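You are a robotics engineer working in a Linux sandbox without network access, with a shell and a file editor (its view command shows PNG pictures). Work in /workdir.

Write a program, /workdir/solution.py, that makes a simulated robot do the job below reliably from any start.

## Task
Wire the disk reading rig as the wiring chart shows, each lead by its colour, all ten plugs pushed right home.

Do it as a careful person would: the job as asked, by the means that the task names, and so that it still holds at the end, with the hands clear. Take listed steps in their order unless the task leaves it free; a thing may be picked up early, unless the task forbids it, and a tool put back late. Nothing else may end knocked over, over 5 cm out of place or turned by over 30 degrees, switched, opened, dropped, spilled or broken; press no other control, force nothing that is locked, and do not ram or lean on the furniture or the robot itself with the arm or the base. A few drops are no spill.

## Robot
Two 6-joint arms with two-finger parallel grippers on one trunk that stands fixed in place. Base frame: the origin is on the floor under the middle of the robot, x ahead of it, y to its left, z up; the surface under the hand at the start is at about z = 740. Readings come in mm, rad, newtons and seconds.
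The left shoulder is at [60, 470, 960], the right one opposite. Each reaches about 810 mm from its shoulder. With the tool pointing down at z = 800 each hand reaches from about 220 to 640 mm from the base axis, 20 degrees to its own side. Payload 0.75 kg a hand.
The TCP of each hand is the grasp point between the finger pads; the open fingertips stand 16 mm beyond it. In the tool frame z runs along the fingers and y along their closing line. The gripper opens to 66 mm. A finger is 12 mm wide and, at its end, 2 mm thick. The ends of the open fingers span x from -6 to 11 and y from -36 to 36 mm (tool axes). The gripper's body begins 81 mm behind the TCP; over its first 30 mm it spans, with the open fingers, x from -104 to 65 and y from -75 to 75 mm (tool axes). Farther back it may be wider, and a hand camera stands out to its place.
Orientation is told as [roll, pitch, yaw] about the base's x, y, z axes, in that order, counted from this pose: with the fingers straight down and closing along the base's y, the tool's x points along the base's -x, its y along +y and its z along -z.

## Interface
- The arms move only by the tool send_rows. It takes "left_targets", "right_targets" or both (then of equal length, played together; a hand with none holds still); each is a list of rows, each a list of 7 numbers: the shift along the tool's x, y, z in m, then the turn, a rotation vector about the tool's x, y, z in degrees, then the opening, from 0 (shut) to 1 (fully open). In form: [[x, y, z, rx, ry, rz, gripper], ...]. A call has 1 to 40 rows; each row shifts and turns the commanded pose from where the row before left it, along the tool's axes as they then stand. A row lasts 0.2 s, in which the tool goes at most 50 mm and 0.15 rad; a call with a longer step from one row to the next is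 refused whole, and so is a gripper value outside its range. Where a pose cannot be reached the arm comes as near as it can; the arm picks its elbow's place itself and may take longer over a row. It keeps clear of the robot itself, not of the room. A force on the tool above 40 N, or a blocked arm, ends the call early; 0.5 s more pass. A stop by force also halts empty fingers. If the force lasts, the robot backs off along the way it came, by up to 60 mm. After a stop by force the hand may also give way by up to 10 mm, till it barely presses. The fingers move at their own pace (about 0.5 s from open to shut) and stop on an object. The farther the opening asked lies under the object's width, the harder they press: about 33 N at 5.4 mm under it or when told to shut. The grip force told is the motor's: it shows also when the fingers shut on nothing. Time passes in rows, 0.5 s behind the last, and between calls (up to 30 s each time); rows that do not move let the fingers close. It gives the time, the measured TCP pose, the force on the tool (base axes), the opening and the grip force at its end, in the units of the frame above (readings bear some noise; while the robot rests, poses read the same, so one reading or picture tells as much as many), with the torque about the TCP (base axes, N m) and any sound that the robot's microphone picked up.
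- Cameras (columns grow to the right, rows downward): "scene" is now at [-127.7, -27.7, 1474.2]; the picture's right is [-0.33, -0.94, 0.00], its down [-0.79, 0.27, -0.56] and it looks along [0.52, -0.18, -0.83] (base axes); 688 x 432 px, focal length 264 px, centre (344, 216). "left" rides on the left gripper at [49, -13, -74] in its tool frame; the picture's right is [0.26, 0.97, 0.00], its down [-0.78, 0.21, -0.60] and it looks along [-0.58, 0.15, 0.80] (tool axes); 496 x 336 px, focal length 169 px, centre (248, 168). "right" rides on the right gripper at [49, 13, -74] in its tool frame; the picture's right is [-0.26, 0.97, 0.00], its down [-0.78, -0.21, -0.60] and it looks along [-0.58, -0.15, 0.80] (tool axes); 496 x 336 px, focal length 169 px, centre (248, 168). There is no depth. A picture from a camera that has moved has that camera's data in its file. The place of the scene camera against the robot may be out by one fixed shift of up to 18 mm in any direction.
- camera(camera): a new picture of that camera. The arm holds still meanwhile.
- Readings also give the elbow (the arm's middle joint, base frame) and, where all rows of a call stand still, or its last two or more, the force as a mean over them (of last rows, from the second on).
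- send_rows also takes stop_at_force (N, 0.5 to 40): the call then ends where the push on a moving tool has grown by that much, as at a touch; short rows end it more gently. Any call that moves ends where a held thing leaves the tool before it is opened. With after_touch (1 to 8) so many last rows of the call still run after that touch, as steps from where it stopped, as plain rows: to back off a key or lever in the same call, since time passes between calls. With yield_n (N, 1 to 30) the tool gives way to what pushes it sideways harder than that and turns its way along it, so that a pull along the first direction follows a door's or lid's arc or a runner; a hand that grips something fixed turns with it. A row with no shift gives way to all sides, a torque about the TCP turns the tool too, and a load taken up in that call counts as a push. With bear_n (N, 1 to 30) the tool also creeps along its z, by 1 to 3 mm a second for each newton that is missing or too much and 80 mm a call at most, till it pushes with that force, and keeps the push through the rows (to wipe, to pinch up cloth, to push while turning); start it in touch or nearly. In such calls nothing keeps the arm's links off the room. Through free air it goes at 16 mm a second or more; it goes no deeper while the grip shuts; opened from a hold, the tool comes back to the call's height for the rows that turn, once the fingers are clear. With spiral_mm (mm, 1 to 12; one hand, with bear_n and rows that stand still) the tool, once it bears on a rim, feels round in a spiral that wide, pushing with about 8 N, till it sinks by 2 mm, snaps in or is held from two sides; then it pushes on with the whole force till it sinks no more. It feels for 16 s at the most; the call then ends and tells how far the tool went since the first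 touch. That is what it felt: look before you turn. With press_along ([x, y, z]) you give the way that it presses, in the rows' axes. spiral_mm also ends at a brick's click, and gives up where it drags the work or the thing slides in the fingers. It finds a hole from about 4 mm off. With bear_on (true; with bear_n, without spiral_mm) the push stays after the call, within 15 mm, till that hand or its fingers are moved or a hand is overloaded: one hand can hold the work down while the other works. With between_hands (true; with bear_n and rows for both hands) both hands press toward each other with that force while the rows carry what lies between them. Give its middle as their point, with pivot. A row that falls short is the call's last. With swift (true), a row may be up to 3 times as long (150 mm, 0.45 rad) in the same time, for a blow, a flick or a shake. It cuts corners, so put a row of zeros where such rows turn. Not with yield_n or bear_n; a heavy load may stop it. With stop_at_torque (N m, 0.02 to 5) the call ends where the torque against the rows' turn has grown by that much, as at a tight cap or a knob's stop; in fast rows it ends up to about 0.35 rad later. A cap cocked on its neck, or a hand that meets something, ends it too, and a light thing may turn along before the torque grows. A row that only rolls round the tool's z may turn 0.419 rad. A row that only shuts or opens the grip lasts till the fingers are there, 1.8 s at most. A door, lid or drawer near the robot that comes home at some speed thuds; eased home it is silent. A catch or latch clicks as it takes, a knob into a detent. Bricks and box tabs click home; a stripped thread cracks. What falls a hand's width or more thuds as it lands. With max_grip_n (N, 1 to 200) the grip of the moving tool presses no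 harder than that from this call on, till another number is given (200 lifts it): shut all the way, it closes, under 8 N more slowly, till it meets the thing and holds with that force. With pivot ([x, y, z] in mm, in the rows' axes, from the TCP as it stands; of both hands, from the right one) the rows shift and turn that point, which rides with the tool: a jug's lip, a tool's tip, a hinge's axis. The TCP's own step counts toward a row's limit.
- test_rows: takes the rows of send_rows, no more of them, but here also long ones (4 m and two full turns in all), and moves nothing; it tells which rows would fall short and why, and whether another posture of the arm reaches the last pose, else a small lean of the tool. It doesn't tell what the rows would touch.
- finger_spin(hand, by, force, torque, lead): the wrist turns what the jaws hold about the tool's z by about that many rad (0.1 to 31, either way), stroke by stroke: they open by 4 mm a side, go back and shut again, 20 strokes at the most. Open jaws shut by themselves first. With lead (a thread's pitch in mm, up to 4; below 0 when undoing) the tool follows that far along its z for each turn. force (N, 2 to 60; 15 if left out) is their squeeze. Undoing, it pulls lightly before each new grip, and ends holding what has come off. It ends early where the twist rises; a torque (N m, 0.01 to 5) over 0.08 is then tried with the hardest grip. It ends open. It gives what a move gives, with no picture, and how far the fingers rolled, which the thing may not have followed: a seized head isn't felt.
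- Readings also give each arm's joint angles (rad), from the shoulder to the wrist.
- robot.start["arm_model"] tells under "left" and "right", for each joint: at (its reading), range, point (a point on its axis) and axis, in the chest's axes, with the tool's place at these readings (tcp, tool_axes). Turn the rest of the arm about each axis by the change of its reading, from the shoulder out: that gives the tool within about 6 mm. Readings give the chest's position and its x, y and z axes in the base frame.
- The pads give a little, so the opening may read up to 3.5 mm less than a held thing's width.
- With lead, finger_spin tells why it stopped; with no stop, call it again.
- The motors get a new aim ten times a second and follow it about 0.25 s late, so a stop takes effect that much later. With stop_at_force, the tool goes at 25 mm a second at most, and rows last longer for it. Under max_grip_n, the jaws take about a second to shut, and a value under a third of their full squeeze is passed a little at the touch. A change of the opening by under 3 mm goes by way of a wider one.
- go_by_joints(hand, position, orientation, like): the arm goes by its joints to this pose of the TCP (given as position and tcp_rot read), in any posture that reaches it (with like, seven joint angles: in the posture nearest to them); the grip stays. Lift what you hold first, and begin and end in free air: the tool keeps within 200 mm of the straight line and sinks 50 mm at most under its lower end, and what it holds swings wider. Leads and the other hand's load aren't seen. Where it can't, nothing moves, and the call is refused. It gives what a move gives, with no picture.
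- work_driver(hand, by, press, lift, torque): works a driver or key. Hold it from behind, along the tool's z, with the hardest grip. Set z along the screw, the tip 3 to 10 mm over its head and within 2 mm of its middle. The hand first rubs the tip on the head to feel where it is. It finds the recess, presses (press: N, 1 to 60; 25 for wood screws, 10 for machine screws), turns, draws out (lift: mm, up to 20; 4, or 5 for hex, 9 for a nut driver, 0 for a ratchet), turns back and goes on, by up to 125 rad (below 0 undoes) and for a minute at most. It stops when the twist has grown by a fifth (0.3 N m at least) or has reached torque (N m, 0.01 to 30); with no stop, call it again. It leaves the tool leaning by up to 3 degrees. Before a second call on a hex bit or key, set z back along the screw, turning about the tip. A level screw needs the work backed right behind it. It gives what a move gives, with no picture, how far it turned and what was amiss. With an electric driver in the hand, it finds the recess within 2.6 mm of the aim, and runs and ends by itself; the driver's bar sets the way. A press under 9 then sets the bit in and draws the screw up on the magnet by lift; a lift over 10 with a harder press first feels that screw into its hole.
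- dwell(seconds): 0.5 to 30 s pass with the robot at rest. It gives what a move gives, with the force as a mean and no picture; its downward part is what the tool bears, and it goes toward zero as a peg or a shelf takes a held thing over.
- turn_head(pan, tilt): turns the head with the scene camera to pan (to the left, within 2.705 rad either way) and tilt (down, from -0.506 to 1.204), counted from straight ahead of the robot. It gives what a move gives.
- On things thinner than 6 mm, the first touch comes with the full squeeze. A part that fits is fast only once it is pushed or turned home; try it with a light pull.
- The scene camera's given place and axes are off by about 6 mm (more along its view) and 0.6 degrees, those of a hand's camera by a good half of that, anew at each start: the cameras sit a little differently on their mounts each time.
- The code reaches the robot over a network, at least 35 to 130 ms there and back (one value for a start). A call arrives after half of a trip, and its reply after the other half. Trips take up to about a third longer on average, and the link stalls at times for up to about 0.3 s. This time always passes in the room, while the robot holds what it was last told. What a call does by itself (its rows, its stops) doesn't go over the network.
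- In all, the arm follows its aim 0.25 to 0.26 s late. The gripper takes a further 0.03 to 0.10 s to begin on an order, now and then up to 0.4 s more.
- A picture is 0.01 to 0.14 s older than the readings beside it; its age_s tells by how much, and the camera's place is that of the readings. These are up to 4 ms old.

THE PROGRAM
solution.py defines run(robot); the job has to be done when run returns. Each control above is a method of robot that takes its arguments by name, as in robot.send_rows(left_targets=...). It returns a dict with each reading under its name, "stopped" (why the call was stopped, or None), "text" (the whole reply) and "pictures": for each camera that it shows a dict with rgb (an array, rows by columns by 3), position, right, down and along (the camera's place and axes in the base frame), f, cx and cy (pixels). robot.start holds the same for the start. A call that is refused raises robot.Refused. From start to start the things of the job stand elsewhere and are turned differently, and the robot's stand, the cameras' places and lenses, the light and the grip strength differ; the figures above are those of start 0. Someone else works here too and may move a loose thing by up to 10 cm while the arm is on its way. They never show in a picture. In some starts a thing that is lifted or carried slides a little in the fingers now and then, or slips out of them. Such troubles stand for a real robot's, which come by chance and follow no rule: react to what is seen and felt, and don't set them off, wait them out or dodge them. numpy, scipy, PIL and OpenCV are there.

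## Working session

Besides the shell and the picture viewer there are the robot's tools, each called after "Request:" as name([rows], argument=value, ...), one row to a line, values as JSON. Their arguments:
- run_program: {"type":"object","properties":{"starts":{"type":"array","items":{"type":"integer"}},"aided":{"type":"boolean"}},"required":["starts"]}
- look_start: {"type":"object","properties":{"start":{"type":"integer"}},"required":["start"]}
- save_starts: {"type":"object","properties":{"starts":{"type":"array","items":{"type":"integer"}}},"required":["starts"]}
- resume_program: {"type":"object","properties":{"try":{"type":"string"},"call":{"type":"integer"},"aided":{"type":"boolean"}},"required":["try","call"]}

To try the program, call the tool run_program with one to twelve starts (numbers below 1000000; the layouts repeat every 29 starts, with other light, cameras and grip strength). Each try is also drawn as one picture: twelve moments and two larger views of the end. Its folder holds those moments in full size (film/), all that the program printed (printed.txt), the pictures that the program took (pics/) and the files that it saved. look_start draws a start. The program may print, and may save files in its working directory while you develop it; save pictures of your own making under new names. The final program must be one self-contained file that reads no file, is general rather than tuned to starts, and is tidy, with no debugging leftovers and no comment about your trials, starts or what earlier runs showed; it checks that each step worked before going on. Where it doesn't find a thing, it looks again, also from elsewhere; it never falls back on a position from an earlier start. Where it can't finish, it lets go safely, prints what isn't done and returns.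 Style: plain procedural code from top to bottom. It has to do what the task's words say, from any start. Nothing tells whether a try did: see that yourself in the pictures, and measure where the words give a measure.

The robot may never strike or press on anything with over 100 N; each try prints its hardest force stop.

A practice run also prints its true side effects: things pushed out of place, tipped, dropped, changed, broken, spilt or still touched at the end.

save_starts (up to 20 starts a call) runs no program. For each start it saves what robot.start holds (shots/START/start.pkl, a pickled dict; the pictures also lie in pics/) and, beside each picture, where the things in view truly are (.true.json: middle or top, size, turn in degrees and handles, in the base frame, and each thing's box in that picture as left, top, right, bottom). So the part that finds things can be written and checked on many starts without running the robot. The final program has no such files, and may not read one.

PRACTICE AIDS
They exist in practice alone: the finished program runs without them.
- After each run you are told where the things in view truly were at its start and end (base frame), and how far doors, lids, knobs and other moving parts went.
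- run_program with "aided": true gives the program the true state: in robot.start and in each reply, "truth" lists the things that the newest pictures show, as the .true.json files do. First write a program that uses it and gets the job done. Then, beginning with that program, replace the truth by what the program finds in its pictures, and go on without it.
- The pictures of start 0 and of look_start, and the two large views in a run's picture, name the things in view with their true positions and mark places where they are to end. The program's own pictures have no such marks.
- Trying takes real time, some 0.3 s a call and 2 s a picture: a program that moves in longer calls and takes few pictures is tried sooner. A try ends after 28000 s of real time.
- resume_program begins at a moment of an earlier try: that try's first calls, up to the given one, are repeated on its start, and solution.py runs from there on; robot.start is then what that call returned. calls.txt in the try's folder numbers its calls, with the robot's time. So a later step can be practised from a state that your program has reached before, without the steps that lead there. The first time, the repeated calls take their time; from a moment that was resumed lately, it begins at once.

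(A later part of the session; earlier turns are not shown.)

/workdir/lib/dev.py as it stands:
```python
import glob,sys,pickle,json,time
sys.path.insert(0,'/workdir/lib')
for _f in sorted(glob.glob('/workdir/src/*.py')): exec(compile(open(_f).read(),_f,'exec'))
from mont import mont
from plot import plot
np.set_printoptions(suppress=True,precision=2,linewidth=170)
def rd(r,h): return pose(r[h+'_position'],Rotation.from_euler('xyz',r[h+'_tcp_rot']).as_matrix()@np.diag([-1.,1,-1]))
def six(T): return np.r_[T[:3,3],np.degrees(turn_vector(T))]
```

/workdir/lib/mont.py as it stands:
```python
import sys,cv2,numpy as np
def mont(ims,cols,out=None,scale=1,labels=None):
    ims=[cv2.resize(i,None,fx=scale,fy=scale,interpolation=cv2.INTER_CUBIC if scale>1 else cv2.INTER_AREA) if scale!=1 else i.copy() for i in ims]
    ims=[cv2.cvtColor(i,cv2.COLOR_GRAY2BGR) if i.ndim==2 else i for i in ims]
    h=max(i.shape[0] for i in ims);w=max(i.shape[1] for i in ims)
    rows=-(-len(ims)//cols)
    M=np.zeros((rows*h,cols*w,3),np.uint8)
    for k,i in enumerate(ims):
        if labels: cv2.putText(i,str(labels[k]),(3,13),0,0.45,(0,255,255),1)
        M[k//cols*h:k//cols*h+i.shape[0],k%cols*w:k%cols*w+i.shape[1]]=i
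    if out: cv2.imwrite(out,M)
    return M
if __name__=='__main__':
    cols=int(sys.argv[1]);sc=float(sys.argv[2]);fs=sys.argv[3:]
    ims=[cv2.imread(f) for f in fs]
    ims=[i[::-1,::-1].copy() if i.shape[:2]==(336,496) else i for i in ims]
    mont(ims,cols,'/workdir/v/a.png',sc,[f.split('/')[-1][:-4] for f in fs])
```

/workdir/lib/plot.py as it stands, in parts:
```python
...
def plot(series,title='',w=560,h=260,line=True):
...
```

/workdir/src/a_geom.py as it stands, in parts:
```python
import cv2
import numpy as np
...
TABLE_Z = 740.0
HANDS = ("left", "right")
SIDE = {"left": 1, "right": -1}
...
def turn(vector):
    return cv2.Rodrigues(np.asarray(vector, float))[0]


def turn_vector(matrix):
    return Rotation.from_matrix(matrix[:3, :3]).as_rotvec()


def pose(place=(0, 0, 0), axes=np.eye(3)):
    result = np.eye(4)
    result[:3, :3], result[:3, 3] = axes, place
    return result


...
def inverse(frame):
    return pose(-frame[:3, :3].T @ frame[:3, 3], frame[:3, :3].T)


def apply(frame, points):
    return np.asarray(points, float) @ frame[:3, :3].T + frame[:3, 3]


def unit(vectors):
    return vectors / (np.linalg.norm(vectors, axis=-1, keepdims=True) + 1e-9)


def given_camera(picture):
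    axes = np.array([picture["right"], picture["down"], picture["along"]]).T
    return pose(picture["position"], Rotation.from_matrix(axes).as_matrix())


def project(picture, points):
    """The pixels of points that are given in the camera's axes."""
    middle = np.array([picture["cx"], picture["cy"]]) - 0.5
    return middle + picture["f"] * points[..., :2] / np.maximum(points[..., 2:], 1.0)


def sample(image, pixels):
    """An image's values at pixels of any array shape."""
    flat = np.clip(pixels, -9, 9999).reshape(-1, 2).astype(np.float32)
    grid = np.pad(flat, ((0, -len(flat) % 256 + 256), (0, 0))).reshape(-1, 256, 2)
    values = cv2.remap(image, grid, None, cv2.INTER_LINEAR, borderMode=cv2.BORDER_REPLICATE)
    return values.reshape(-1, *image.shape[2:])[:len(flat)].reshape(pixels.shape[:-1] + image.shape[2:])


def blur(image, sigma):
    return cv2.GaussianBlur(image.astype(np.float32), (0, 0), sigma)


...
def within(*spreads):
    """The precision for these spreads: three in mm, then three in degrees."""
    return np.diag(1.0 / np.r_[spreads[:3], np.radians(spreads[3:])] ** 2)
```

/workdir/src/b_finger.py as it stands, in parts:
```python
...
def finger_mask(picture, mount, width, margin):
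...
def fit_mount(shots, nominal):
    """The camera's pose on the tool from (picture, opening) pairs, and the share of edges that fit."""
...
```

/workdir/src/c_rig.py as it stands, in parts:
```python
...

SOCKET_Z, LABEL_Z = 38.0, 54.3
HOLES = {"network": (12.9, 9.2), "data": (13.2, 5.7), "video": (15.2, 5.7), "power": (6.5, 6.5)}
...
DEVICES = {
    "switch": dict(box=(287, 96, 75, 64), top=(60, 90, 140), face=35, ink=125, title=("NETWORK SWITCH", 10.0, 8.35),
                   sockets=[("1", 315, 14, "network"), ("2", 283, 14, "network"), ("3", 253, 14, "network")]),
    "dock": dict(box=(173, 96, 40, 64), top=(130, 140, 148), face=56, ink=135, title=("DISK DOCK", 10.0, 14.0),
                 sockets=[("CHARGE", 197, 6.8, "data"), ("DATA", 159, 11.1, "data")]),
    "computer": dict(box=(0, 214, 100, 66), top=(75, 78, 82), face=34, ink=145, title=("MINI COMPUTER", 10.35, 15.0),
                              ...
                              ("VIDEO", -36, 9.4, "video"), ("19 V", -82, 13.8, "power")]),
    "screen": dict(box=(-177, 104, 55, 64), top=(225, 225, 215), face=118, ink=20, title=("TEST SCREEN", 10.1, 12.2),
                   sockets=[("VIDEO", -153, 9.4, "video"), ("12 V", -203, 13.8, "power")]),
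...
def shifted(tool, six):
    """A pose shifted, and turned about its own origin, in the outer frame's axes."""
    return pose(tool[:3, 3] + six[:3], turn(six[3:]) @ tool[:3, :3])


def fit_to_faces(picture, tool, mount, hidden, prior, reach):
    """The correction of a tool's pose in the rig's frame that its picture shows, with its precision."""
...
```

```bash
cd /workdir; df -h . | tail -1; python3 - <<'E'
s=open('src/c_rig.py').read()
s=s.replace("SOCKET_Z, LABEL_Z = 38.0, 54.3","SOCKET_Z, LABEL_Z = 40.0, 56.3").replace('SWITCH", 10.0','SWITCH", 12.0').replace('DOCK", 10.0','DOCK", 12.0').replace('10.35','12.35').replace('SCREEN", 10.1','SCREEN", 12.1').replace('11.25','13.25')
s=s.replace("96, 75, 64","96, 75, 66").replace("96, 40, 64","96, 40, 66").replace("100, 66","100, 68").replace("55, 64","55, 66").replace("130, 70","130, 72")
s+='''def find_rig(picture):
    """The rig's rough pose in the base frame from the colours in a scene picture, and the match."""
    points, colours = [], []
    for device in DEVICES.values():
        middle, width, depth, height = device["box"]
        for y in middle + np.linspace(-1, 1, 6) * (width / 2 - 6):
            points += [(x, y, height) for x in np.linspace(6, depth - 6, 3)] + [(0, y, 22), (0, y, 46), (-15, y, 0)]
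            colours += [device["top"]] * 3 + [np.multiply(device["top"], (0.65, 0.58, 0.5))] * 2 + [(180, 150, 100)]
    opponents = np.float32([[0.3, 0.3, 0.3], [1, 0, -1], [-1, 2, -1]]).T
    wanted = np.log(np.array(colours) + 10.0) @ opponents
    wanted = unit((wanted - wanted.mean(0)).ravel())
    image = np.log(blur(picture["rgb"], 0.8) + 10) @ opponents
    to_camera = inverse(given_camera(picture))
    best = (-1.0, pose((530, 0, TABLE_Z)))
    for span, step in ((300, 12), (15, 3)):
        ticks = np.arange(-span, span + 1, step)
        places = best[1][:3, 3] + [(x, y, 0) for x in ticks * 0.6 for y in ticks]
        for yaw in np.radians(np.arange(-10, 11, 2)):
            axes = turn((0, 0, yaw))
            seen = sample(image, project(picture, apply(to_camera, places[:, None] + points @ axes.T)))
            scores = unit((seen - seen.mean(1, keepdims=True)).reshape(len(places), -1)) @ wanted
            if scores.max() > best[0]:
                best = (scores.max(), pose(places[scores.argmax()], axes))
    return best[1], best[0]


'''
open('src/c_rig.py','w').write(s)
E
cat > src/f_arm.py <<'E'
# ---------------------------------------------------------------- the arms
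# "read" poses are the motors' in the base frame; "true" poses are the tool's in the rig's frame.

DOWN = np.diag([-1.0, 1.0, -1.0])
JOINTS = [0, 1, 3, 4, 5, 6]
FULL_OPENING = 66.0
LOCAL_ERROR = np.r_[1.5, 1.5, 1.5, np.radians([0.6, 0.6, 0.6])]


def leaning(tilt):
    """The tool's axes with the fingers leaning forward by so many degrees."""
    return turn((0, -np.radians(tilt), 0)) @ DOWN


def new_arm(robot, name):
    model = robot.start["arm_model"][name]
    chest = np.array(robot.start["chest position"], float)
    arm = SimpleNamespace(
        robot=robot, name=name, opening=FULL_OPENING, rig=None, mount=None,
        zero=np.array(model["at"])[JOINTS], limits=np.array(model["range"])[JOINTS],
        points=np.array(model["point"])[JOINTS] + chest, axes=unit(np.array(model["axis"], float)[JOINTS]),
        tool=pose(model["tcp"] + chest, Rotation.from_matrix(np.array(model["tool_axes"]).T).as_matrix()),
        # How far each joint's aim has to lead it, going down and going up; learnt as the arm moves.
        lead=np.array([(-4, 3), (-26, 12), (-11, 10), (-4, 4), (-5, 6), (-4, 4)]) / 1000,
        error=np.zeros(54),
        doubt=np.diag(np.r_[LOCAL_ERROR, 20, 20, 5, 0.003, 0.003, 0.03, 3, 3, 3, 0.04, 0.04, 0.04,
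                            np.full(36, 0.012)] ** 2))
    take_reading(arm, robot.start)
    arm.aim, arm.fixed_at = arm.read, arm.joints
    arm.mount = inverse(arm.read) @ given_camera(robot.start["pictures"][name])
    return arm


def forward(arm, joints):
    """The read pose at these joint angles, and its Jacobian."""
    frame, axes, points = np.eye(4), [], []
    for axis, point, angle in zip(arm.axes, arm.points, joints - arm.zero):
        axes.append(frame[:3, :3] @ axis)
        points.append(apply(frame, point))
        rotation = turn(axis * angle)
        frame = frame @ pose(point - rotation @ point, rotation)
    tool = frame @ arm.tool
    return tool, np.r_[np.cross(axes, tool[:3, 3] - points).T, np.transpose(axes)]


def difference(goal, start):
    return np.r_[goal[:3, 3] - start[:3, 3], turn_vector(goal[:3, :3] @ start[:3, :3].T)]


def solve_joints(arm, goal, joints):
    """Joint angles near the given ones for a read pose, or None where it is out of reach."""
    for _ in range(40):
        tool, jacobian = forward(arm, joints)
        step = np.linalg.lstsq(jacobian, difference(goal, tool), rcond=None)[0]
        joints = joints + step * min(1, 0.4 / (abs(step).max() + 1e-12))
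        joints[2] = max(joints[2], 0.05)
        if abs(step).max() < 1e-6:
            return joints if np.all((joints > arm.limits[:, 0]) & (joints < arm.limits[:, 1])) else None
    return None


def take_reading(arm, reply):
    axes = Rotation.from_euler("xyz", reply[arm.name + "_tcp_rot"]).as_matrix() @ DOWN
    arm.read = pose(reply[arm.name + "_position"], axes)
    told = np.array(reply[arm.name + "_joint angles"])[JOINTS]
    exact = solve_joints(arm, arm.read, told)
    arm.joints = told if exact is None else exact
    arm.width = reply[arm.name + "_grip_width"]
    arm.force = np.array(reply[arm.name + "_ft_force"], float)


def error_terms(arm, joints):
    """The matrix that turns an arm's error values into the step from its read pose to its true one.

    They are: a part that fades as the arm moves, the rig's misplacement, an offset that rides with
    the tool, and joint errors that vary with the posture.
    """
    tool, jacobian = forward(arm, joints)
    tool = inverse(arm.rig) @ tool
    misplaced = np.eye(6)
    misplaced[:3, 3:] = np.cross(np.eye(3), tool[:3, 3]).T
    jacobian = np.kron(np.eye(2), arm.rig[:3, :3].T) @ jacobian
    posture = np.r_[1, 2 * (tool[2, :3] - [-0.5, 0, -0.87]), joints[1] - 0.5, joints[3] + 0.5]
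    return np.c_[np.eye(6), misplaced, np.kron(np.eye(2), tool[:3, :3]), np.kron(posture, jacobian)]


def true_pose(arm):
    return shifted(inverse(arm.rig) @ arm.read, error_terms(arm, arm.joints) @ arm.error)


def joints_for(arm, goal, joints=None):
    """The joint readings at which the tool truly stands at the goal, or None."""
    joints = arm.joints if joints is None else joints
    for _ in range(3):
        joints = solve_joints(arm, arm.rig @ shifted(goal, -error_terms(arm, joints) @ arm.error), joints)
        if joints is None:
            break
    return joints


def path(start, goal, speed):
    """Poses one row apart on the straight way, at that many mm a second."""
    step = difference(goal, start)
    count = int(max(np.linalg.norm(step[:3]), 300 * np.linalg.norm(step[3:])) / (0.2 * speed)) + 1
    return [shifted(start, step * (k + 1) / count) for k in range(count)]


def send(arm, aims, **options):
    """Lead the arm's aim through read poses. False if the robot stopped on the way."""
    for first in range(0, len(aims), 40):
        rows = []
        for aim in aims[first:first + 40]:
            step = inverse(arm.aim) @ aim
            rows.append([*(step[:3, 3] / 1000).tolist(), *np.degrees(turn_vector(step)).tolist(),
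                         arm.opening / FULL_OPENING])
            arm.aim = aim
        arm.reply = arm.robot.send_rows(**{arm.name + "_targets": rows}, **options)
        take_reading(arm, arm.reply)
        if arm.reply["stopped"]:
            arm.aim = arm.read
            return False
    return True


def drive(arm, joints, speed, learn=False):
    """Bring the joints to these readings, aiming beyond them by what their friction takes."""
    ways = np.sign(joints - arm.joints) * (abs(joints - arm.joints) > 4e-4)
    aimed = joints + arm.lead.mean(1) + ways * (arm.lead[:, 1] - arm.lead[:, 0]) / 2
    aims = path(arm.aim, forward(arm, aimed)[0], speed)
    went = send(arm, aims + aims[-1:])
    if went and learn:
        for k in np.flatnonzero(ways):
            arm.lead[k, int(ways[k] > 0)] += 0.8 * np.clip(joints[k] - arm.joints[k], -0.008, 0.008)
    return went


def travel(arm, goal, speed=150):
    joints = joints_for(arm, goal)
    return joints is not None and drive(arm, joints, speed)


def set_opening(arm, opening):
    arm.opening = float(np.clip(opening, 0, FULL_OPENING))
    return send(arm, [arm.aim] * 3)


def trim(arm, goal, point, slack):
    """One small move that brings a point of the tool to where the goal pose has it.

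    The shoulder and the elbow stick the most, so they stay still where the others can do it
    within the slack (three values in mm, three in degrees).
    """
    tool = true_pose(arm)
    jacobian = np.kron(np.eye(2), arm.rig[:3, :3].T) @ forward(arm, arm.joints)[1]
    jacobian[:3] += np.cross(jacobian[3:].T, tool[:3, :3] @ point).T
    weights = np.sqrt(within(*slack))
    wanted = weights @ difference(goal @ pose(point), tool @ pose(point))
    for free in ([0, 3, 4, 5], [0, 2, 3, 4, 5], [0, 1, 2, 3, 4, 5]):
        step = np.zeros(6)
        step[free] = np.linalg.lstsq(weights @ jacobian[:, free], wanted, rcond=None)[0]
        if abs(weights @ jacobian @ step - wanted).max() < 0.7:
            break
    return drive(arm, arm.joints + step * min(1, 0.25 / (abs(step).max() + 1e-9)), 50, learn=True)


def off_by(arm, goal, point, slack):
    """How far a point of the tool is from where the goal pose has it, in multiples of the slack."""
    return abs(np.sqrt(within(*slack)) @ difference(goal @ pose(point), true_pose(arm) @ pose(point))).max()


def settle(arm, goal, point, slack, tries=6):
    for _ in range(tries):
        if off_by(arm, goal, point, slack) < 1 or not trim(arm, goal, point, slack):
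            break
    return off_by(arm, goal, point, slack) < 1


def snap(robot, camera):
    return robot.camera(camera=camera)["pictures"][camera]


def look(arm):
    """A hand's picture with its camera's true pose. Lettering in it refines the arm's error values."""
    picture = snap(arm.robot, arm.name)
    picture["fingers"] = finger_mask(picture, arm.mount, arm.width, 2)
    keep = np.ones(len(arm.error))
    keep[:6] = np.exp(-0.01 - np.linalg.norm(arm.joints - arm.fixed_at) / 0.6)
    arm.error, arm.doubt, arm.fixed_at = arm.error * keep, arm.doubt * np.outer(keep, keep), arm.joints
    arm.doubt[:6, :6] += np.diag(LOCAL_ERROR ** 2 * (1 - keep[:6] ** 2))
    terms = error_terms(arm, arm.joints)
    spread = terms @ arm.doubt @ terms.T
    prior = np.linalg.inv(spread)
    reach = 2 * np.sqrt(np.trace(spread[:3, :3]) + true_pose(arm)[0, 3] ** 2 * np.trace(spread[4:, 4:]))
    fit = fit_to_faces(picture, true_pose(arm), arm.mount, picture["fingers"], prior, reach)
    if fit:
        gain = arm.doubt @ terms.T @ prior
        arm.error = arm.error + gain @ fit[0]
        arm.doubt = arm.doubt - gain @ (spread - np.linalg.inv(fit[1])) @ gain.T
        arm.doubt = (arm.doubt + arm.doubt.T) / 2
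    picture["located"] = bool(fit)
    picture["camera"] = true_pose(arm) @ arm.mount
    return picture


E
sed -i 's/^import cv2$/from types import SimpleNamespace\n\nimport cv2/' src/a_geom.py
cat > lib/trace.py <<'E'
# ---- development tracing (appended to experiments only)
import pickle as _pk, time as _time
np.set_printoptions(suppress=True,precision=2,linewidth=200)
LOG=[];_OUT=open('trace.txt','w');_N=[0];_T=[0.]
def six(T): return np.r_[T[:3,3],np.degrees(turn_vector(T))]
def deg(v): return np.r_[v[:3],np.degrees(v[3:])]
def note(*a): print('[%d %.0fs]'%(_N[0],_T[0]),*a,file=_OUT,flush=True)
class _Proxy:
    def __init__(s,r): s.r=r;s.start=r.start;s.Refused=r.Refused;s.truth=r.start.get('truth')
    def __getattr__(s,n):
        def call(**k):
            r=getattr(s.r,n)(**k);_N[0]+=1;_T[0]=r.get('time_s',_T[0])
            if n=='camera':
                s.truth=r.get('truth');r['pictures'][k['camera']]['call']=_N[0]
                p=dict(r['pictures'][k['camera']]);p['png']=cv2.imencode('.png',p.pop('rgb'))[1].tobytes();p['truth']=s.truth;LOG.append(('pic',_N[0],k['camera'],p))
            else:
                LOG.append((n,_N[0],k,{a:b for a,b in r.items() if a not in('pictures','truth')}))
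                ex=[l for l in r['text'].split('\n') if not l.startswith(('time_s','left_','right_','chest','head pan','left joints allow','right joints allow'))]
                if ex or r.get('stopped'): note('  REPLY',r.get('stopped'),ex)
            return r
        return call
_look=look
def look(arm,*a,**k):
    before=true_pose(arm);p=_look(arm,*a,**k)
    LOG.append(('look',_N[0],arm.name,dict(camera=p['camera'],located=p['located'],mount=arm.mount,width=arm.width,read=arm.read,joints=arm.joints,before=before,rig=arm.rig,aim=arm.aim)))
    note('  look',arm.name,p['located'],'tool',six(true_pose(arm)@pose(axes=DOWN)),'jump',deg(difference(true_pose(arm),before)))
    return p
_send=send
def send(arm,aims,**k):
    r=_send(arm,aims,**k);LOG.append(('send',_N[0],arm.name,dict(aim=arm.aim,read=arm.read,joints=arm.joints,aimed=solve_joints(arm,arm.aim,arm.joints),lead=arm.lead.copy(),force=arm.force,width=arm.width)));return r
_run=run
def run(robot):
    t=_time.time()
    try: _run(_Proxy(robot))
    finally:
        note('real',round(_time.time()-t),'cpu',round(_time.process_time()))
        _pk.dump((robot.start,LOG),open('log.pkl','wb'))
E
cat > e.py <<'E'
def run(robot):
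    rig,sc=find_rig(robot.start['pictures']['scene']);note('rig',six(rig),sc)
    arms=[new_arm(robot,h) for h in HANDS]
    for arm in arms:
        s=SIDE[arm.name];arm.rig=pose(rig[:3,3])
        arm.opening=50.;send(arm,path(arm.aim,pose((400,s*330,1050),leaning(60)),200))
        shots=[]
        for w in(50,32,12): set_opening(arm,w);shots.append((snap(robot,arm.name),arm.width))
        arm.mount,q=fit_mount(shots[::2],arm.mount);note('mount',arm.mount[:3,3],q)
        arm.opening=66.
    snap(robot,'scene')
    rng=np.random.default_rng(0)
    for arm in arms:
        s=SIDE[arm.name]
        for x,y,z,t in[(-100,200,150,35),(-70,250,90,35),(-60,130,75,40),(-60,200,70,15),(-110,220,130,5),(-130,100,130,20)]:
            travel(arm,pose((x,s*y,z),leaning(t)));look(arm)
        pt=np.array([-25,0,28.])
        for y,t in((280,25),(110,35)):
            g=pose((-12,s*y,45),leaning(t))@pose(-pt)
            travel(arm,shifted(g,np.array([-5,0,25,0,0,0.])));look(arm)
            for dx in(0,5,5):
                g=shifted(g,np.r_[dx,rng.normal(size=2)*.7,0,0,0])
                for k in range(6):
                    trim(arm,g,pt,(2,.3,.3,1.2,1.2,1.2));note(dx,k,deg(difference(true_pose(arm)@pose(pt),g@pose(pt))),(arm.lead*1000).round().astype(int).ravel())
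                    if off_by(arm,g,pt,(2,.3,.3,1.2,1.2,1.2))<1: break
                look(arm)
        travel(arm,pose((-150,s*400,170),leaning(25)))
E
cat > mk.sh <<'E'
#!/bin/sh
cd /workdir; cat src/*.py $1 lib/trace.py > solution.py; python3 -c "import solution"
E
chmod +x mk.sh; ./mk.sh e.py
```

```text
/dev/vda        252G  1.5G   80G   2% /
```

Request:
run_program(starts=[7,4], aided=true)

```text
start 7: the program ran to its end; ended at 128 s after 122 calls; force stops 0; side effects: none; picture: runs/004_start7/film.png
truly, at the start (base frame, mm): yellow network lead middle [350.0, 179.0, 744.0]; yellow network plug middle [459.0, 210.0, 746.0], turned -87.0 degrees; yellow network plug middle [448.0, 153.0, 747.0], turned -88.0 degrees; blue data lead middle [362.0, 98.0, 744.0]; blue data plug middle [461.0, 112.0, 745.0], turned -99.0 degrees; blue data plug middle [466.0, 62.0, 745.0], turned -98.0 degrees; grey video lead middle [363.0, -94.0, 743.0]; grey video plug middle [435.0, -18.0, 746.0], turned -58.0 degrees; grey video plug middle [463.0, -62.0, 746.0], turned -58.0 degrees; black power lead middle [354.0, -192.0, 744.0]; black power plug middle [455.0, -156.0, 746.0], turned -84.0 degrees; black power plug middle [457.0, -208.0, 746.0], turned -86.0 degrees; red power lead middle [383.0, -264.0, 743.0]; red power plug middle [489.0, -256.0, 746.0], turned -99.0 degrees; red power plug middle [480.0, -307.0, 746.0], turned -100.0 degrees
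truly, at the end (base frame, mm): yellow network lead middle [350.0, 179.0, 744.0]; yellow network plug middle [459.0, 210.0, 746.0], turned -87.0 degrees; yellow network plug middle [448.0, 153.0, 747.0], turned -88.0 degrees; blue data lead middle [362.0, 98.0, 744.0]; blue data plug middle [461.0, 112.0, 745.0], turned -99.0 degrees; blue data plug middle [466.0, 62.0, 745.0], turned -98.0 degrees; grey video lead middle [363.0, -94.0, 743.0]; grey video plug middle [435.0, -18.0, 746.0], turned -58.0 degrees; grey video plug middle [463.0, -62.0, 746.0], turned -58.0 degrees; black power lead middle [354.0, -192.0, 744.0]; black power plug middle [455.0, -156.0, 746.0], turned -84.0 degrees; black power plug middle [457.0, -208.0, 746.0], turned -86.0 degrees; red power lead middle [383.0, -264.0, 743.0]; red power plug middle [489.0, -256.0, 746.0], turned -99.0 degrees; red power plug middle [480.0, -307.0, 746.0], turned -100.0 degrees; pink t-shirt middle [427.0, -706.0, 768.0], its own corners (two of the hem, then the upper outer ends) [[364.0, -688.0, 742.0], [393.0, -775.0, 742.0], [423.0, -802.0, 741.0], [383.0, -623.0, 741.0]], the middle of its top edge [527.0, -726.0, 742.0], 20% lying open

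start 4: the program ran to its end; ended at 133 s after 119 calls; force stops 0; side effects: none; picture: runs/004_start4/film.png
truly, at the start (base frame, mm): yellow network lead middle [287.0, 131.0, 743.0]; yellow network plug middle [393.0, 142.0, 746.0], turned -98.0 degrees; yellow network plug middle [386.0, 90.0, 746.0], turned -98.0 degrees; blue data lead middle [352.0, -36.0, 743.0]; blue data plug middle [429.0, 34.0, 745.0], turned -60.0 degrees; blue data plug middle [454.0, -11.0, 745.0], turned -60.0 degrees; grey video lead middle [291.0, -135.0, 743.0]; grey video plug middle [385.0, -88.0, 746.0], turned -77.0 degrees; grey video plug middle [397.0, -138.0, 746.0], turned -77.0 degrees; black power lead middle [305.0, -268.0, 743.0]; black power plug middle [408.0, -245.0, 746.0], turned -92.0 degrees; black power plug middle [407.0, -297.0, 746.0], turned -92.0 degrees; red power lead middle [292.0, -391.0, 743.0]; red power plug middle [387.0, -346.0, 746.0], turned -79.0 degrees; red power plug middle [397.0, -397.0, 746.0], turned -79.0 degrees; wiring chart middle [717.0, -129.0, 906.0], turned -91.0 degrees
truly, at the end (base frame, mm): yellow network lead middle [287.0, 131.0, 743.0]; yellow network plug middle [393.0, 142.0, 746.0], turned -98.0 degrees; yellow network plug middle [386.0, 90.0, 746.0], turned -98.0 degrees; blue data lead middle [352.0, -36.0, 743.0]; blue data plug middle [429.0, 34.0, 745.0], turned -60.0 degrees; blue data plug middle [454.0, -11.0, 745.0], turned -60.0 degrees; grey video lead middle [291.0, -135.0, 743.0]; grey video plug middle [385.0, -88.0, 746.0], turned -77.0 degrees; grey video plug middle [397.0, -138.0, 746.0], turned -77.0 degrees; black power lead middle [305.0, -268.0, 743.0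]; black power plug middle [408.0, -245.0, 746.0], turned -92.0 degrees; black power plug middle [407.0, -297.0, 746.0], turned -92.0 degrees; red power lead middle [292.0, -391.0, 743.0]; red power plug middle [387.0, -346.0, 746.0], turned -79.0 degrees; red power plug middle [397.0, -397.0, 746.0], turned -79.0 degrees; pink t-shirt middle [377.0, -806.0, 768.0], its own corners (two of the hem, then the upper outer ends) [[314.0, -788.0, 742.0], [343.0, -875.0, 742.0], [373.0, -902.0, 741.0], [333.0, -724.0, 741.0]], the middle of its top edge [477.0, -827.0, 742.0], 20% lying open
```

```bash
cd /workdir; head -62 runs/004_start7/trace.txt | tr -s ' '; tail -1 runs/004_start7/trace.txt;  grep -h -e False -e mount -e rig runs/004*/trace.txt | tr -s ' '
```

```text
[0 0s] rig [564.2 -18. 740. 0. 0. 0. ] 0.6796184021536379
[7 7s] mount [ 43.66 -13.11 -74. ] 0.7582938388625592
[14 17s] mount [ 43.12 12.67 -70.44] 0.848780487804878
[17 23s] look left True tool [-94.85 190.18 150.35 -4.52 -34.54 3.39] jump [ 5.85 -10.12 -0.05 -4.78 0.33 1.55]
[19 25s] look left True tool [-70.68 248.67 84.58 -0.2 -34.58 0.43] jump [-1.19 0.46 -1.27 0.03 0.16 0.05]
[21 27s] look left True tool [-60.38 128.22 75.56 -0.16 -39.23 0.1 ] jump [-1.09 0.11 -0.67 -0. 0.75 -0.11]
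[23 29s] look left True tool [-59.72 197.79 71.29 -0.57 -16.22 -0.07] jump [ 3.56 -0.15 2.22 -0.01 -1.54 0.07]
[25 31s] look left True tool [-113.13 218.74 126.5 -0.34 -4.42 -0.68] jump [-0.46 0.26 -0.54 -0.14 0.09 -0.56]
[27 33s] look left True tool [-130.93 95.83 132.66 -0.5 -19.65 -0.04] jump [-1.05 -0.4 0.04 0.09 0.52 0.09]
[29 36s] look left True tool [-49.26 279.8 86.04 -0.38 -25.3 0.44] jump [ 2.3 1.05 0.68 0.01 -0.82 0.33]
[30 38s] 0 0 [-0.02 -2.47 0.22 -0.79 0.19 -0.03] [ -3 3 -26 12 -7 10 -10 4 -2 6 -4 10]
[31 38s] 0 1 [-0.06 -0.61 -0.28 -0.47 0.29 -0.06] [ -2 3 -26 12 -7 10 -13 4 -2 10 -4 10]
[32 39s] 0 2 [-1.63 -0.4 -0.75 -0.2 0.51 0.05] [ -2 2 -26 12 -7 10 -20 4 -2 8 -4 15]
[33 40s] 0 3 [-0.3 -0.95 0.15 -0.33 0.13 0.01] [ -3 2 -26 12 -7 10 -22 4 0 8 -4 14]
[34 42s] 0 4 [-2.18 -0.77 -1.24 -0.54 0.84 0.05] [ -3 2 -26 12 -7 10 -22 -2 0 5 2 14]
[35 42s] 0 5 [-0.09 -0.11 0.2 -0.2 0.27 -0.17] [ -3 3 -26 12 -7 10 -25 -2 0 5 2 18]
[36 42s] look left True tool [-46.83 279.78 59.86 -0.33 -24.63 -0.04] jump [-0.32 -0.35 -0.22 -0.11 0.09 0.06]
[37 44s] 5 0 [ 0.7 -0.47 0.57 -0.18 -0.03 0.08] [ -2 3 -26 12 -5 10 -28 -2 0 6 2 20]
[38 45s] 5 1 [-1.49 -0.91 -0.69 -0.4 0.58 0.12] [ -3 3 -26 12 -5 10 -28 -9 0 5 8 20]
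[39 46s] 5 2 [-0.9 -0.06 -0.59 -0.18 0.56 -0.07] [ -2 3 -26 12 -5 10 -35 -9 -2 5 8 27]
[40 47s] 5 3 [ 0.67 0.49 0.73 0.07 -0.04 0.09] [ -2 2 -26 12 -5 10 -28 -9 -2 5 8 20]
[41 48s] 5 4 [-0.79 -1.41 -0.1 -0.41 0.42 0.12] [ -4 2 -26 12 -5 10 -28 -15 -3 5 8 20]
[42 49s] 5 5 [-0.21 -0.83 0.48 -0.06 0.17 -0.22] [ -6 2 -26 12 -5 10 -22 -15 -3 7 3 20]
[43 49s] look left True tool [-41.51 280.06 60.49 -0.07 -24.79 -0.23] jump [ 0.14 0.2 0.11 0.04 0.03 -0.02]
[44 50s] 5 0 [-0.12 1.91 -1.88 0.11 0.29 -0.36] [ -1 2 -26 10 -6 10 -22 -15 -3 9 10 20]
[45 51s] 5 1 [-0.05 1.08 -0.71 0.38 -0.43 0.62] [ -1 3 -26 10 -6 10 -22 -15 -3 7 10 16]
[46 52s] 5 2 [ 0.05 -1.11 -0.32 0.37 -0.6 0.34] [ -1 2 -26 10 -6 10 -27 -15 -3 7 10 18]
[47 53s] 5 3 [ 1.44 -0.45 0.85 0.7 -1.01 0.12] [ -2 2 -26 10 -6 10 -21 -15 -3 9 10 14]
[48 54s] 5 4 [-0.17 -0.46 -0.4 0.47 -0.49 0.56] [ -4 2 -26 10 -6 10 -21 -16 -3 6 5 14]
[49 55s] 5 5 [ 0.35 -0.65 0.09 0.52 -0.62 0.18] [ -4 2 -26 10 -6 10 -24 -16 -2 6 9 14]
[50 55s] look left True tool [-36.3 279.02 59.77 0.55 -25.61 0.08] jump [-0. -0.25 0.01 -0.01 0. 0.01]
[52 57s] look left True tool [-51.61 110.69 77.37 0.24 -35.22 -0.13] jump [-0.66 -0.2 -0.32 0.03 0.18 -0.34]
[53 59s] 0 0 [ 1.69 0.59 0.41 0.24 -0.62 -0.13] [ -4 2 -26 8 -5 10 -17 -16 -1 6 9 8]
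[54 60s] 0 1 [ 1.89 0.58 0.61 0.14 -0.61 0.03] [ -4 5 -26 8 -5 10 -17 -14 -1 7 9 9]
[55 60s] 0 2 [ 0.68 -0.8 0.71 0.14 -0.6 -0.08] [ -4 4 -26 8 -5 10 -17 -10 -1 10 7 9]
[56 62s] 0 3 [ 1.2 2.15 -0.28 0.36 -0.23 0.44] [ -2 4 -26 8 -5 10 -17 -12 -1 5 10 9]
[57 62s] 0 4 [ 0.68 -0.1 0.74 0.43 -0.51 0.17] [ -2 4 -26 8 -5 10 -14 -12 -3 5 10 9]
[58 63s] 0 5 [ 1.18 -1.12 1.27 -0. -0.75 0.22] [ -3 4 -26 8 -5 10 -14 -6 2 5 3 9]
[59 63s] look left True tool [-47.5 109.64 55.32 0.04 -35.64 0.22] jump [-0.04 -0.02 0.27 -0.02 0.11 -0. ]
[60 65s] 5 0 [-0.36 2.09 0.28 -0.62 0.13 -0.14] [ -2 4 -26 8 -5 10 -14 -6 -3 5 -1 9]
[61 66s] 5 1 [ 0.46 -1.33 0.78 -1.15 -0.07 -0.85] [ -2 4 -26 8 -5 10 -14 -2 3 5 -5 9]
[62 66s] 5 2 [-0.74 -0.45 -0.1 -0.94 0.3 -0.72] [ -2 4 -26 8 -5 10 -14 -5 3 7 -4 9]
[63 68s] 5 3 [-0.75 0.47 -0.54 -0.61 0.28 -0.77] [ -2 4 -26 8 -5 10 -13 -5 3 6 -4 10]
[64 68s] 5 4 [-0.87 -0.4 1. -0.64 -0.09 -0.6 ] [ -2 2 -26 8 -5 10 -9 -5 1 6 -4 7]
[65 69s] 5 5 [-1.95 -0.69 -0.06 -0.7 0.35 -0.67] [ -4 2 -26 8 -5 10 -9 -6 -3 6 -4 7]
[66 69s] look left True tool [-45.39 110.2 53.86 -0.88 -34.63 -0.38] jump [ 0.05 -0.07 0.33 -0.01 0.03 0.06]
[67 71s] 5 0 [-0.57 0.69 1.21 0.01 0.09 -0.15] [ -4 2 -26 12 -9 10 -9 -6 -3 7 0 7]
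[68 72s] 5 1 [-0.54 0.1 0.53 -0.2 0.38 -0.21] [ -5 2 -26 12 -9 10 -9 -3 -9 7 -3 7]
[69 73s] 5 2 [-0.5 0.2 -0.14 -0.6 0.72 -0.22] [ -4 2 -26 12 -9 10 -9 -8 -7 7 -1 7]
[70 73s] look left True tool [-38.77 110.48 53.45 -0.59 -34.24 -0.03] jump [ 0.16 0.07 -0.28 0.05 0.04 0.01]
[73 78s] look right True tool [ -87.28 -205.57 148.5 1.08 -34.56 -2.91] jump [14.62 -5.47 -2.1 1.22 0.45 -2.46]
[75 80s] look right True tool [ -71.67 -250.15 88.75 0.26 -34.78 -0.19] jump [ 0.07 -0.72 0.02 -0.02 -0.3 -0.06]
[77 82s] look right True tool [ -61.91 -127.6 76.5 0.27 -40.16 -0.44] jump [-0.62 0.57 -0.25 0. -0. 0.07]
[79 84s] look right True tool [ -61.56 -198.8 69.95 0.49 -14.17 -0.4 ] jump [-0.16 -0.24 1.6 0.07 0.44 -0.22]
[81 86s] look right True tool [-112.58 -220.9 127.83 0.34 -4.24 -0.01] jump [ 0.34 0.04 0.96 -0.03 0.17 0.06]
[83 88s] look right True tool [-128.86 -99.11 131.69 0.26 -20.22 -0.23] jump [-0.78 -0.24 -0.52 -0.13 -0.11 0.02]
[85 91s] look right True tool [ -52.45 -281.83 82.11 0.28 -24.62 0.05] jump [ 0.76 0.31 -0.03 0.2 0.05 -0.06]
[86 93s] 0 0 [-0.57 1.33 0.39 0.76 0.21 -0.35] [ -3 3 -26 13 -9 10 -10 4 -4 6 -4 10]
[87 94s] 0 1 [-2.78 2.93 -1.16 0.95 0.92 0.44] [ -4 3 -26 13 -9 10 -10 -2 -4 8 2 10]
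[88 95s] 0 2 [-1.7 0.53 -0.11 0.7 0.62 -0.2 ] [ -4 3 -26 13 -9 10 -17 -2 -4 6 2 16]
[89 96s] 0 3 [-1.71 0.91 -0.14 0.75 0.68 -0.12] [ -6 3 -26 13 -9 10 -17 -5 -7 6 -4 16]
[90 97s] 0 4 [-1.14 0.24 -0.37 0.44 0.73 0.88] [ -5 3 -26 13 -9 10 -23 -5 -6 6 3 16]
[122 128s] real 149 cpu 16
[0 0s] rig [ 519.2 -135. 740. 0. 0. 0. ] 0.8449402503576231
[7 8s] mount [ 38.15 -10.4 -66.86] 0.8928571428571429
[14 18s] mount [ 42.17 12.65 -74.73] 0.9289099526066351
[70 81s] look right True tool [ -77.69 -229.82 147.07 -1.45 -33.47 -0.36] jump [ 22.01 -30.42 -3.83 -1.26 1.54 -0.89]
[72 83s] look right True tool [ -65.59 -251.8 91.41 -0.36 -36.48 -0.19] jump [ 5.05 -2.04 2.63 -0.42 -1.65 -0.2 ]
[74 85s] look right True tool [ -57.39 -130.6 76.26 -0.25 -39.19 -0.43] jump [ 1.63 -1.53 0.13 -0.3 0.85 -0.3 ]
[76 88s] look right True tool [ -59.35 -196.62 75.3 1.19 -14.69 -0.31] jump [-1.42 1.15 2.17 1.12 0.4 0.15]
[78 89s] look right True tool [-110.89 -217.97 132.34 0.79 -4.9 0.06] jump [-0.27 1.97 1.01 0.6 0.25 0.2 ]
[80 92s] look right True tool [-129.88 -100.53 129.72 -0.79 -20.52 0.15] jump [-1.35 -0.66 -0.41 -0.53 -0.22 0.11]
[82 94s] look right True tool [ -52.23 -280.28 83.53 0.14 -24.86 -0.16] jump [ 1.17 -0.23 -0.19 0.13 -0.09 -0.29]
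[86 98s] look right True tool [ -47.05 -281.21 59.35 -0.08 -24.98 -0.31] jump [-0.5 0.1 -0.21 -0.13 -0.11 -0.1 ]
[93 105s] look right True tool [ -41.82 -282.15 58.95 0.3 -24.5 0.22] jump [ 0.33 -0.24 0.19 -0. -0.1 0.01]
[99 110s] look right True tool [ -35.63 -282.54 58.84 -0.14 -25.11 -0. ] jump [-0.39 0.23 -0.09 0.07 0.15 0.03]
[101 113s] look right True tool [ -49.71 -110.55 80.18 -0.18 -35.95 0.49] jump [ 0.13 0.26 -0.01 -0.19 -0.32 -0.14]
[108 120s] look right True tool [ -48.48 -108.24 55.23 0.14 -34.97 -0.3 ] jump [ 0.1 -0.04 0.21 -0.04 0.09 0. ]
[115 127s] look right True tool [ -42.7 -110.3 56.47 0.93 -35.1 0.37] jump [ 0.77 0.13 0.68 0.09 -0.07 0.14]
[118 129s] look right True tool [ -39.06 -110.43 55.13 0.24 -34.44 0.15] jump [-0.71 -0.14 -0.83 -0.03 0.26 -0.14]
[0 0s] rig [564.2 -18. 740. 0. 0. 0. ] 0.6796184021536379
[7 7s] mount [ 43.66 -13.11 -74. ] 0.7582938388625592
[14 17s] mount [ 43.12 12.67 -70.44] 0.848780487804878
[73 78s] look right True tool [ -87.28 -205.57 148.5 1.08 -34.56 -2.91] jump [14.62 -5.47 -2.1 1.22 0.45 -2.46]
[75 80s] look right True tool [ -71.67 -250.15 88.75 0.26 -34.78 -0.19] jump [ 0.07 -0.72 0.02 -0.02 -0.3 -0.06]
[77 82s] look right True tool [ -61.91 -127.6 76.5 0.27 -40.16 -0.44] jump [-0.62 0.57 -0.25 0. -0. 0.07]
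[79 84s] look right True tool [ -61.56 -198.8 69.95 0.49 -14.17 -0.4 ] jump [-0.16 -0.24 1.6 0.07 0.44 -0.22]
[81 86s] look right True tool [-112.58 -220.9 127.83 0.34 -4.24 -0.01] jump [ 0.34 0.04 0.96 -0.03 0.17 0.06]
[83 88s] look right True tool [-128.86 -99.11 131.69 0.26 -20.22 -0.23] jump [-0.78 -0.24 -0.52 -0.13 -0.11 0.02]
[85 91s] look right True tool [ -52.45 -281.83 82.11 0.28 -24.62 0.05] jump [ 0.76 0.31 -0.03 0.2 0.05 -0.06]
[92 98s] look right True tool [ -47.68 -280.79 60.41 0.26 -24.59 0.11] jump [-0.35 0.2 0.21 -0. -0.07 -0.05]
[99 104s] look right True tool [ -41.81 -283.48 58.42 -1.31 -25.14 -0.55] jump [ 0.07 0.06 -0.04 -0.05 0.03 -0.04]
[101 105s] look right True tool [ -37.31 -283.09 58.94 0.88 -25.3 -0.18] jump [ 0.01 -0.15 0.25 0.04 0.14 -0.02]
[103 108s] look right True tool [ -51.15 -112.31 81.46 -0.09 -35.77 -0.04] jump [-0.26 -0.27 -0.76 0.03 -0.37 0.04]
[107 111s] look right True tool [ -48.54 -110.4 54.89 0.3 -34.54 0.63] jump [ 0.14 -0.06 0.24 -0.02 0.14 0.08]
[114 118s] look right True tool [ -43.83 -109.97 55.54 0.3 -34.14 0.19] jump [ 0.15 0.1 0.14 -0.04 0.09 -0.03]
[121 124s] look right True tool [ -38.24 -108.73 55.78 0.66 -34.75 0. ] jump [ 0.16 0.07 0.12 0.03 0.24 -0.02]
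```

```bash
cd /workdir; cat > jp.py <<'E'
exec(open('lib/dev.py').read())
run_,h,a,b=sys.argv[1],sys.argv[2],int(sys.argv[3]),int(sys.argv[4])
st,L=pickle.load(open(run_+'/log.pkl','rb'))
arm=new_arm(SimpleNamespace(start=st),h)
rep={l[1]:l[3] for l in L if l[0]=='send_rows'}
S=[l for l in L if l[0]=='send' and l[2]==h and a<=l[1]<=b]
n=[l[1] for l in S];A=np.array([l[3]['aimed'] for l in S])*1000;Q=np.array([l[3]['joints'] for l in S])*1000
Tq=np.array([np.array(rep[l[1]][h+'_joint angles'])[JOINTS] for l in S])*1000
tau=np.array([-forward(arm,l[3]['joints'])[1].T@np.r_[l[3]['force']/1000,rep[l[1]][h+'_wrist_torque']] for l in S])
ims=[]
for j in range(6): ims+=[plot([(n,Q[:,j]),(n,A[:,j]),(n,Tq[:,j])],f'j{j} meas blue, aim red, told green',w=1100,h=220),plot([((A-Q)[:,j],tau[:,j])],'torque vs aim-meas',line=False,h=220,w=400)]
cv2.imwrite('v/a.png',np.vstack([np.hstack(ims[2*j:2*j+2]) for j in range(6)]))
E
python3 jp.py runs/004_start7 left 30 49
```

```text
(no output)
```

View /workdir/v/a.png

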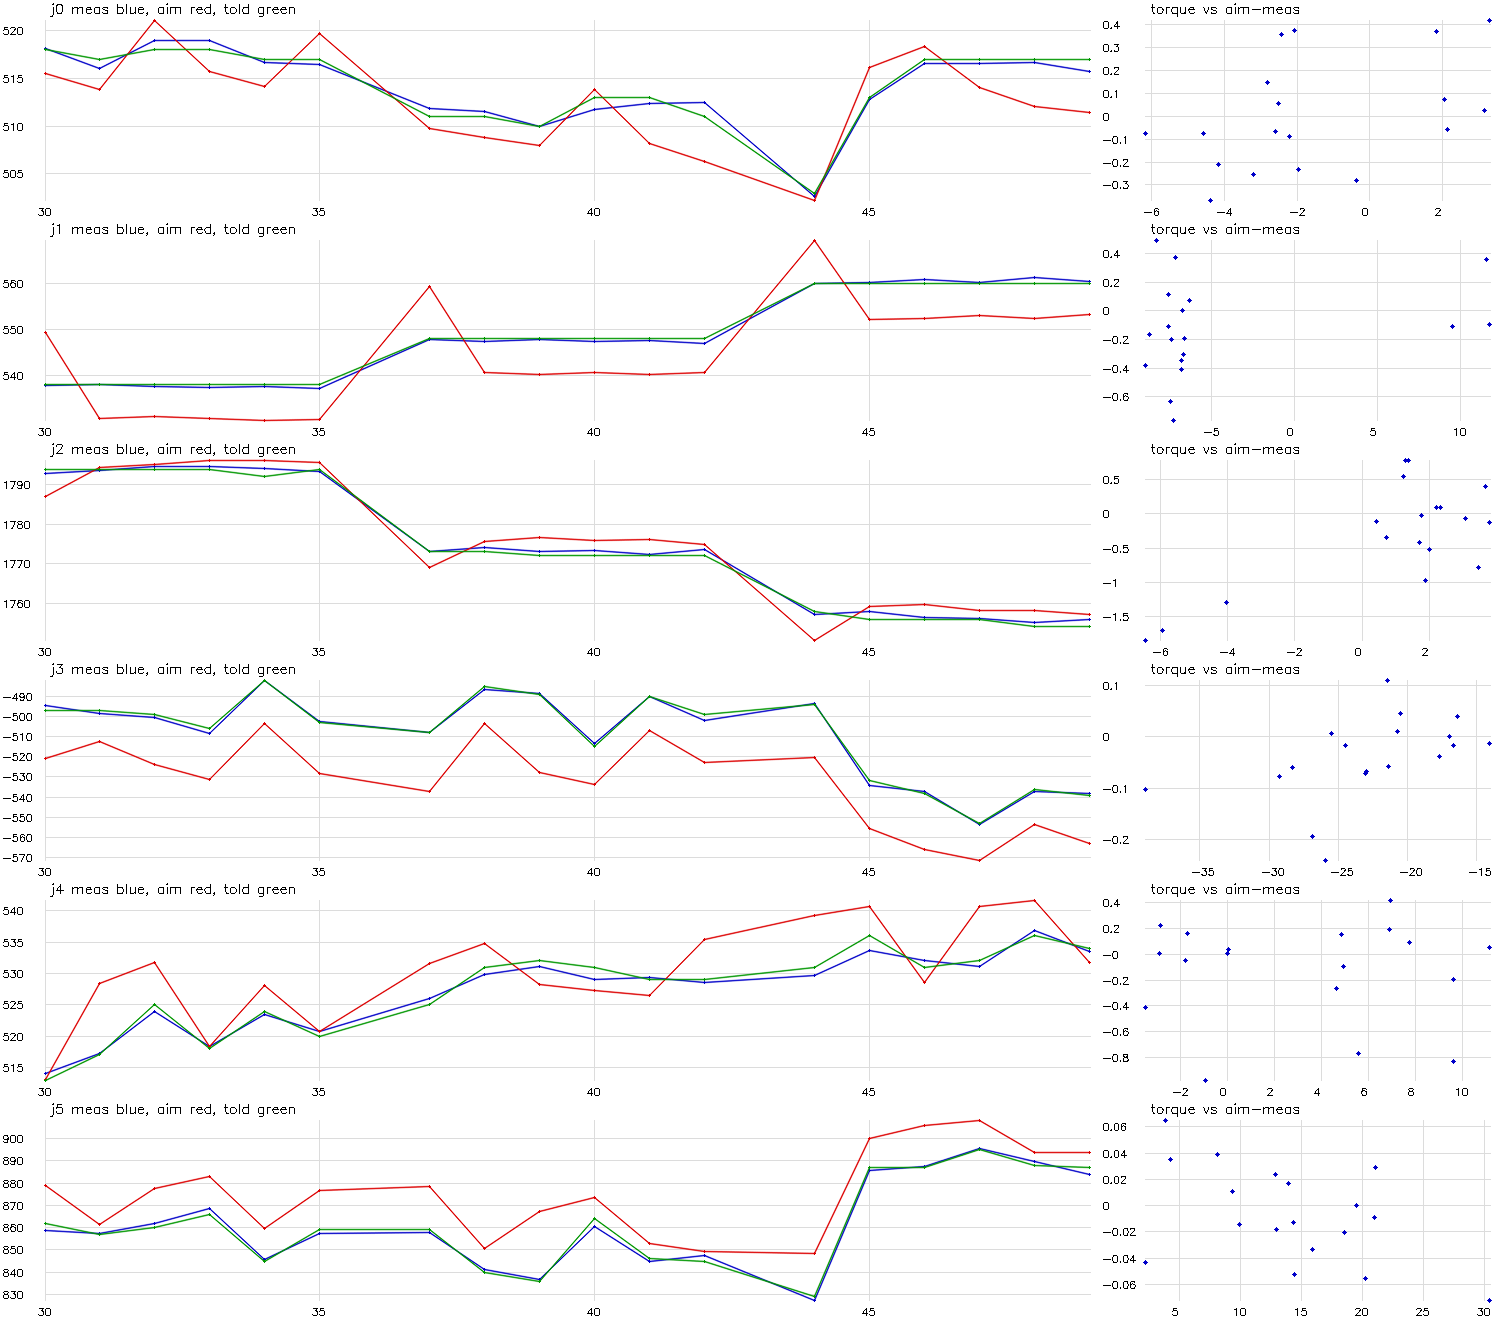

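```bash
cd /workdir; cat > e.py <<'E'
def run(robot):
    arm=new_arm(robot,'left')
    send(arm,path(arm.aim,pose((480,150,830),leaning(30)),150)+[pose((480,150,830),leaning(30))]*3)
    q0=solve_joints(arm,arm.aim,arm.joints);q=q0.copy()
    rng=np.random.default_rng(0)
    def go(q,n): send(arm,path(arm.aim,forward(arm,q)[0],50)+[forward(arm,q)[0]]*n)
    for k in range(6): go(q,5)
    for j in (0,3,4):
        for d in [1]*8+[-1]*14+[1]*6:
            q[j]+=d*(.001 if j==0 else .002);go(q,1)
    for k in range(40):
        q=q0+rng.normal(size=6)*[6,25,14,10,10,10]/1000;go(q,0);go(q,2)
        if k%8==0: snap(robot,'left')
    note(robot.test_rows(left_targets=[[0,0,0,0,0,0,1],[0,0,.6,0,0,0,1]]))
E
./mk.sh e.py
```

```text
(no output)
```

Request:
run_program(starts=[7])

```text
start 7: the program ran to its end; ended at 184 s after 177 calls; force stops 0; side effects: none; picture: runs/005_start7/film.png
truly, at the start (base frame, mm): yellow network lead middle [350.0, 179.0, 744.0]; yellow network plug middle [459.0, 210.0, 746.0], turned -87.0 degrees; yellow network plug middle [448.0, 153.0, 747.0], turned -88.0 degrees; blue data lead middle [362.0, 98.0, 744.0]; blue data plug middle [461.0, 112.0, 745.0], turned -99.0 degrees; blue data plug middle [466.0, 62.0, 745.0], turned -98.0 degrees; grey video lead middle [363.0, -94.0, 743.0]; grey video plug middle [435.0, -18.0, 746.0], turned -58.0 degrees; grey video plug middle [463.0, -62.0, 746.0], turned -58.0 degrees; black power lead middle [354.0, -192.0, 744.0]; black power plug middle [455.0, -156.0, 746.0], turned -84.0 degrees; black power plug middle [457.0, -208.0, 746.0], turned -86.0 degrees; red power lead middle [383.0, -264.0, 743.0]; red power plug middle [489.0, -256.0, 746.0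], turned -99.0 degrees; red power plug middle [480.0, -307.0, 746.0], turned -100.0 degrees
truly, at the end (base frame, mm): yellow network lead middle [350.0, 179.0, 744.0]; yellow network plug middle [459.0, 210.0, 746.0], turned -87.0 degrees; yellow network plug middle [448.0, 153.0, 747.0], turned -88.0 degrees; blue data lead middle [362.0, 98.0, 744.0]; blue data plug middle [461.0, 112.0, 745.0], turned -99.0 degrees; blue data plug middle [466.0, 62.0, 745.0], turned -98.0 degrees; grey video lead middle [363.0, -94.0, 743.0]; grey video plug middle [435.0, -18.0, 746.0], turned -58.0 degrees; grey video plug middle [463.0, -62.0, 746.0], turned -58.0 degrees; black power lead middle [354.0, -192.0, 744.0]; black power plug middle [455.0, -156.0, 746.0], turned -84.0 degrees; black power plug middle [457.0, -208.0, 746.0], turned -86.0 degrees; red power lead middle [383.0, -264.0, 743.0]; red power plug middle [489.0, -256.0, 746.0], turned -99.0 degrees; red power plug middle [480.0, -307.0, 746.0], turned -100.0 degrees; wiring chart middle [806.0, -82.0, 906.0], turned -88.0 degrees
```

```bash
cd /workdir; cat runs/005_start7/trace.txt | cut -c1-600; sed -i 's/w=1100/w=1450/;s/w=400/w=300/' jp.py; python3 jp.py runs/005_start7 left 0 130
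```

```text
[177 183s]   REPLY None ['left hand would fall short: row 2 (row 2: joint 2 at its end (1 is at the shoulder); short by 386.0 mm and 0.0 rad; no clear posture reaches the last pose from here)']
[177 183s] {'stopped': None, 'text': 'left hand would fall short: row 2 (row 2: joint 2 at its end (1 is at the shoulder); short by 386.0 mm and 0.0 rad; no clear posture reaches the last pose from here)', 'left hand would fall short': 'row 2 (row 2: joint 2 at its end (1 is at the shoulder); short by 386.0 mm and 0.0 rad; no clear posture reaches the last pose from here)', 'pictures': {}}
[177 183s] real 204 cpu 2
```

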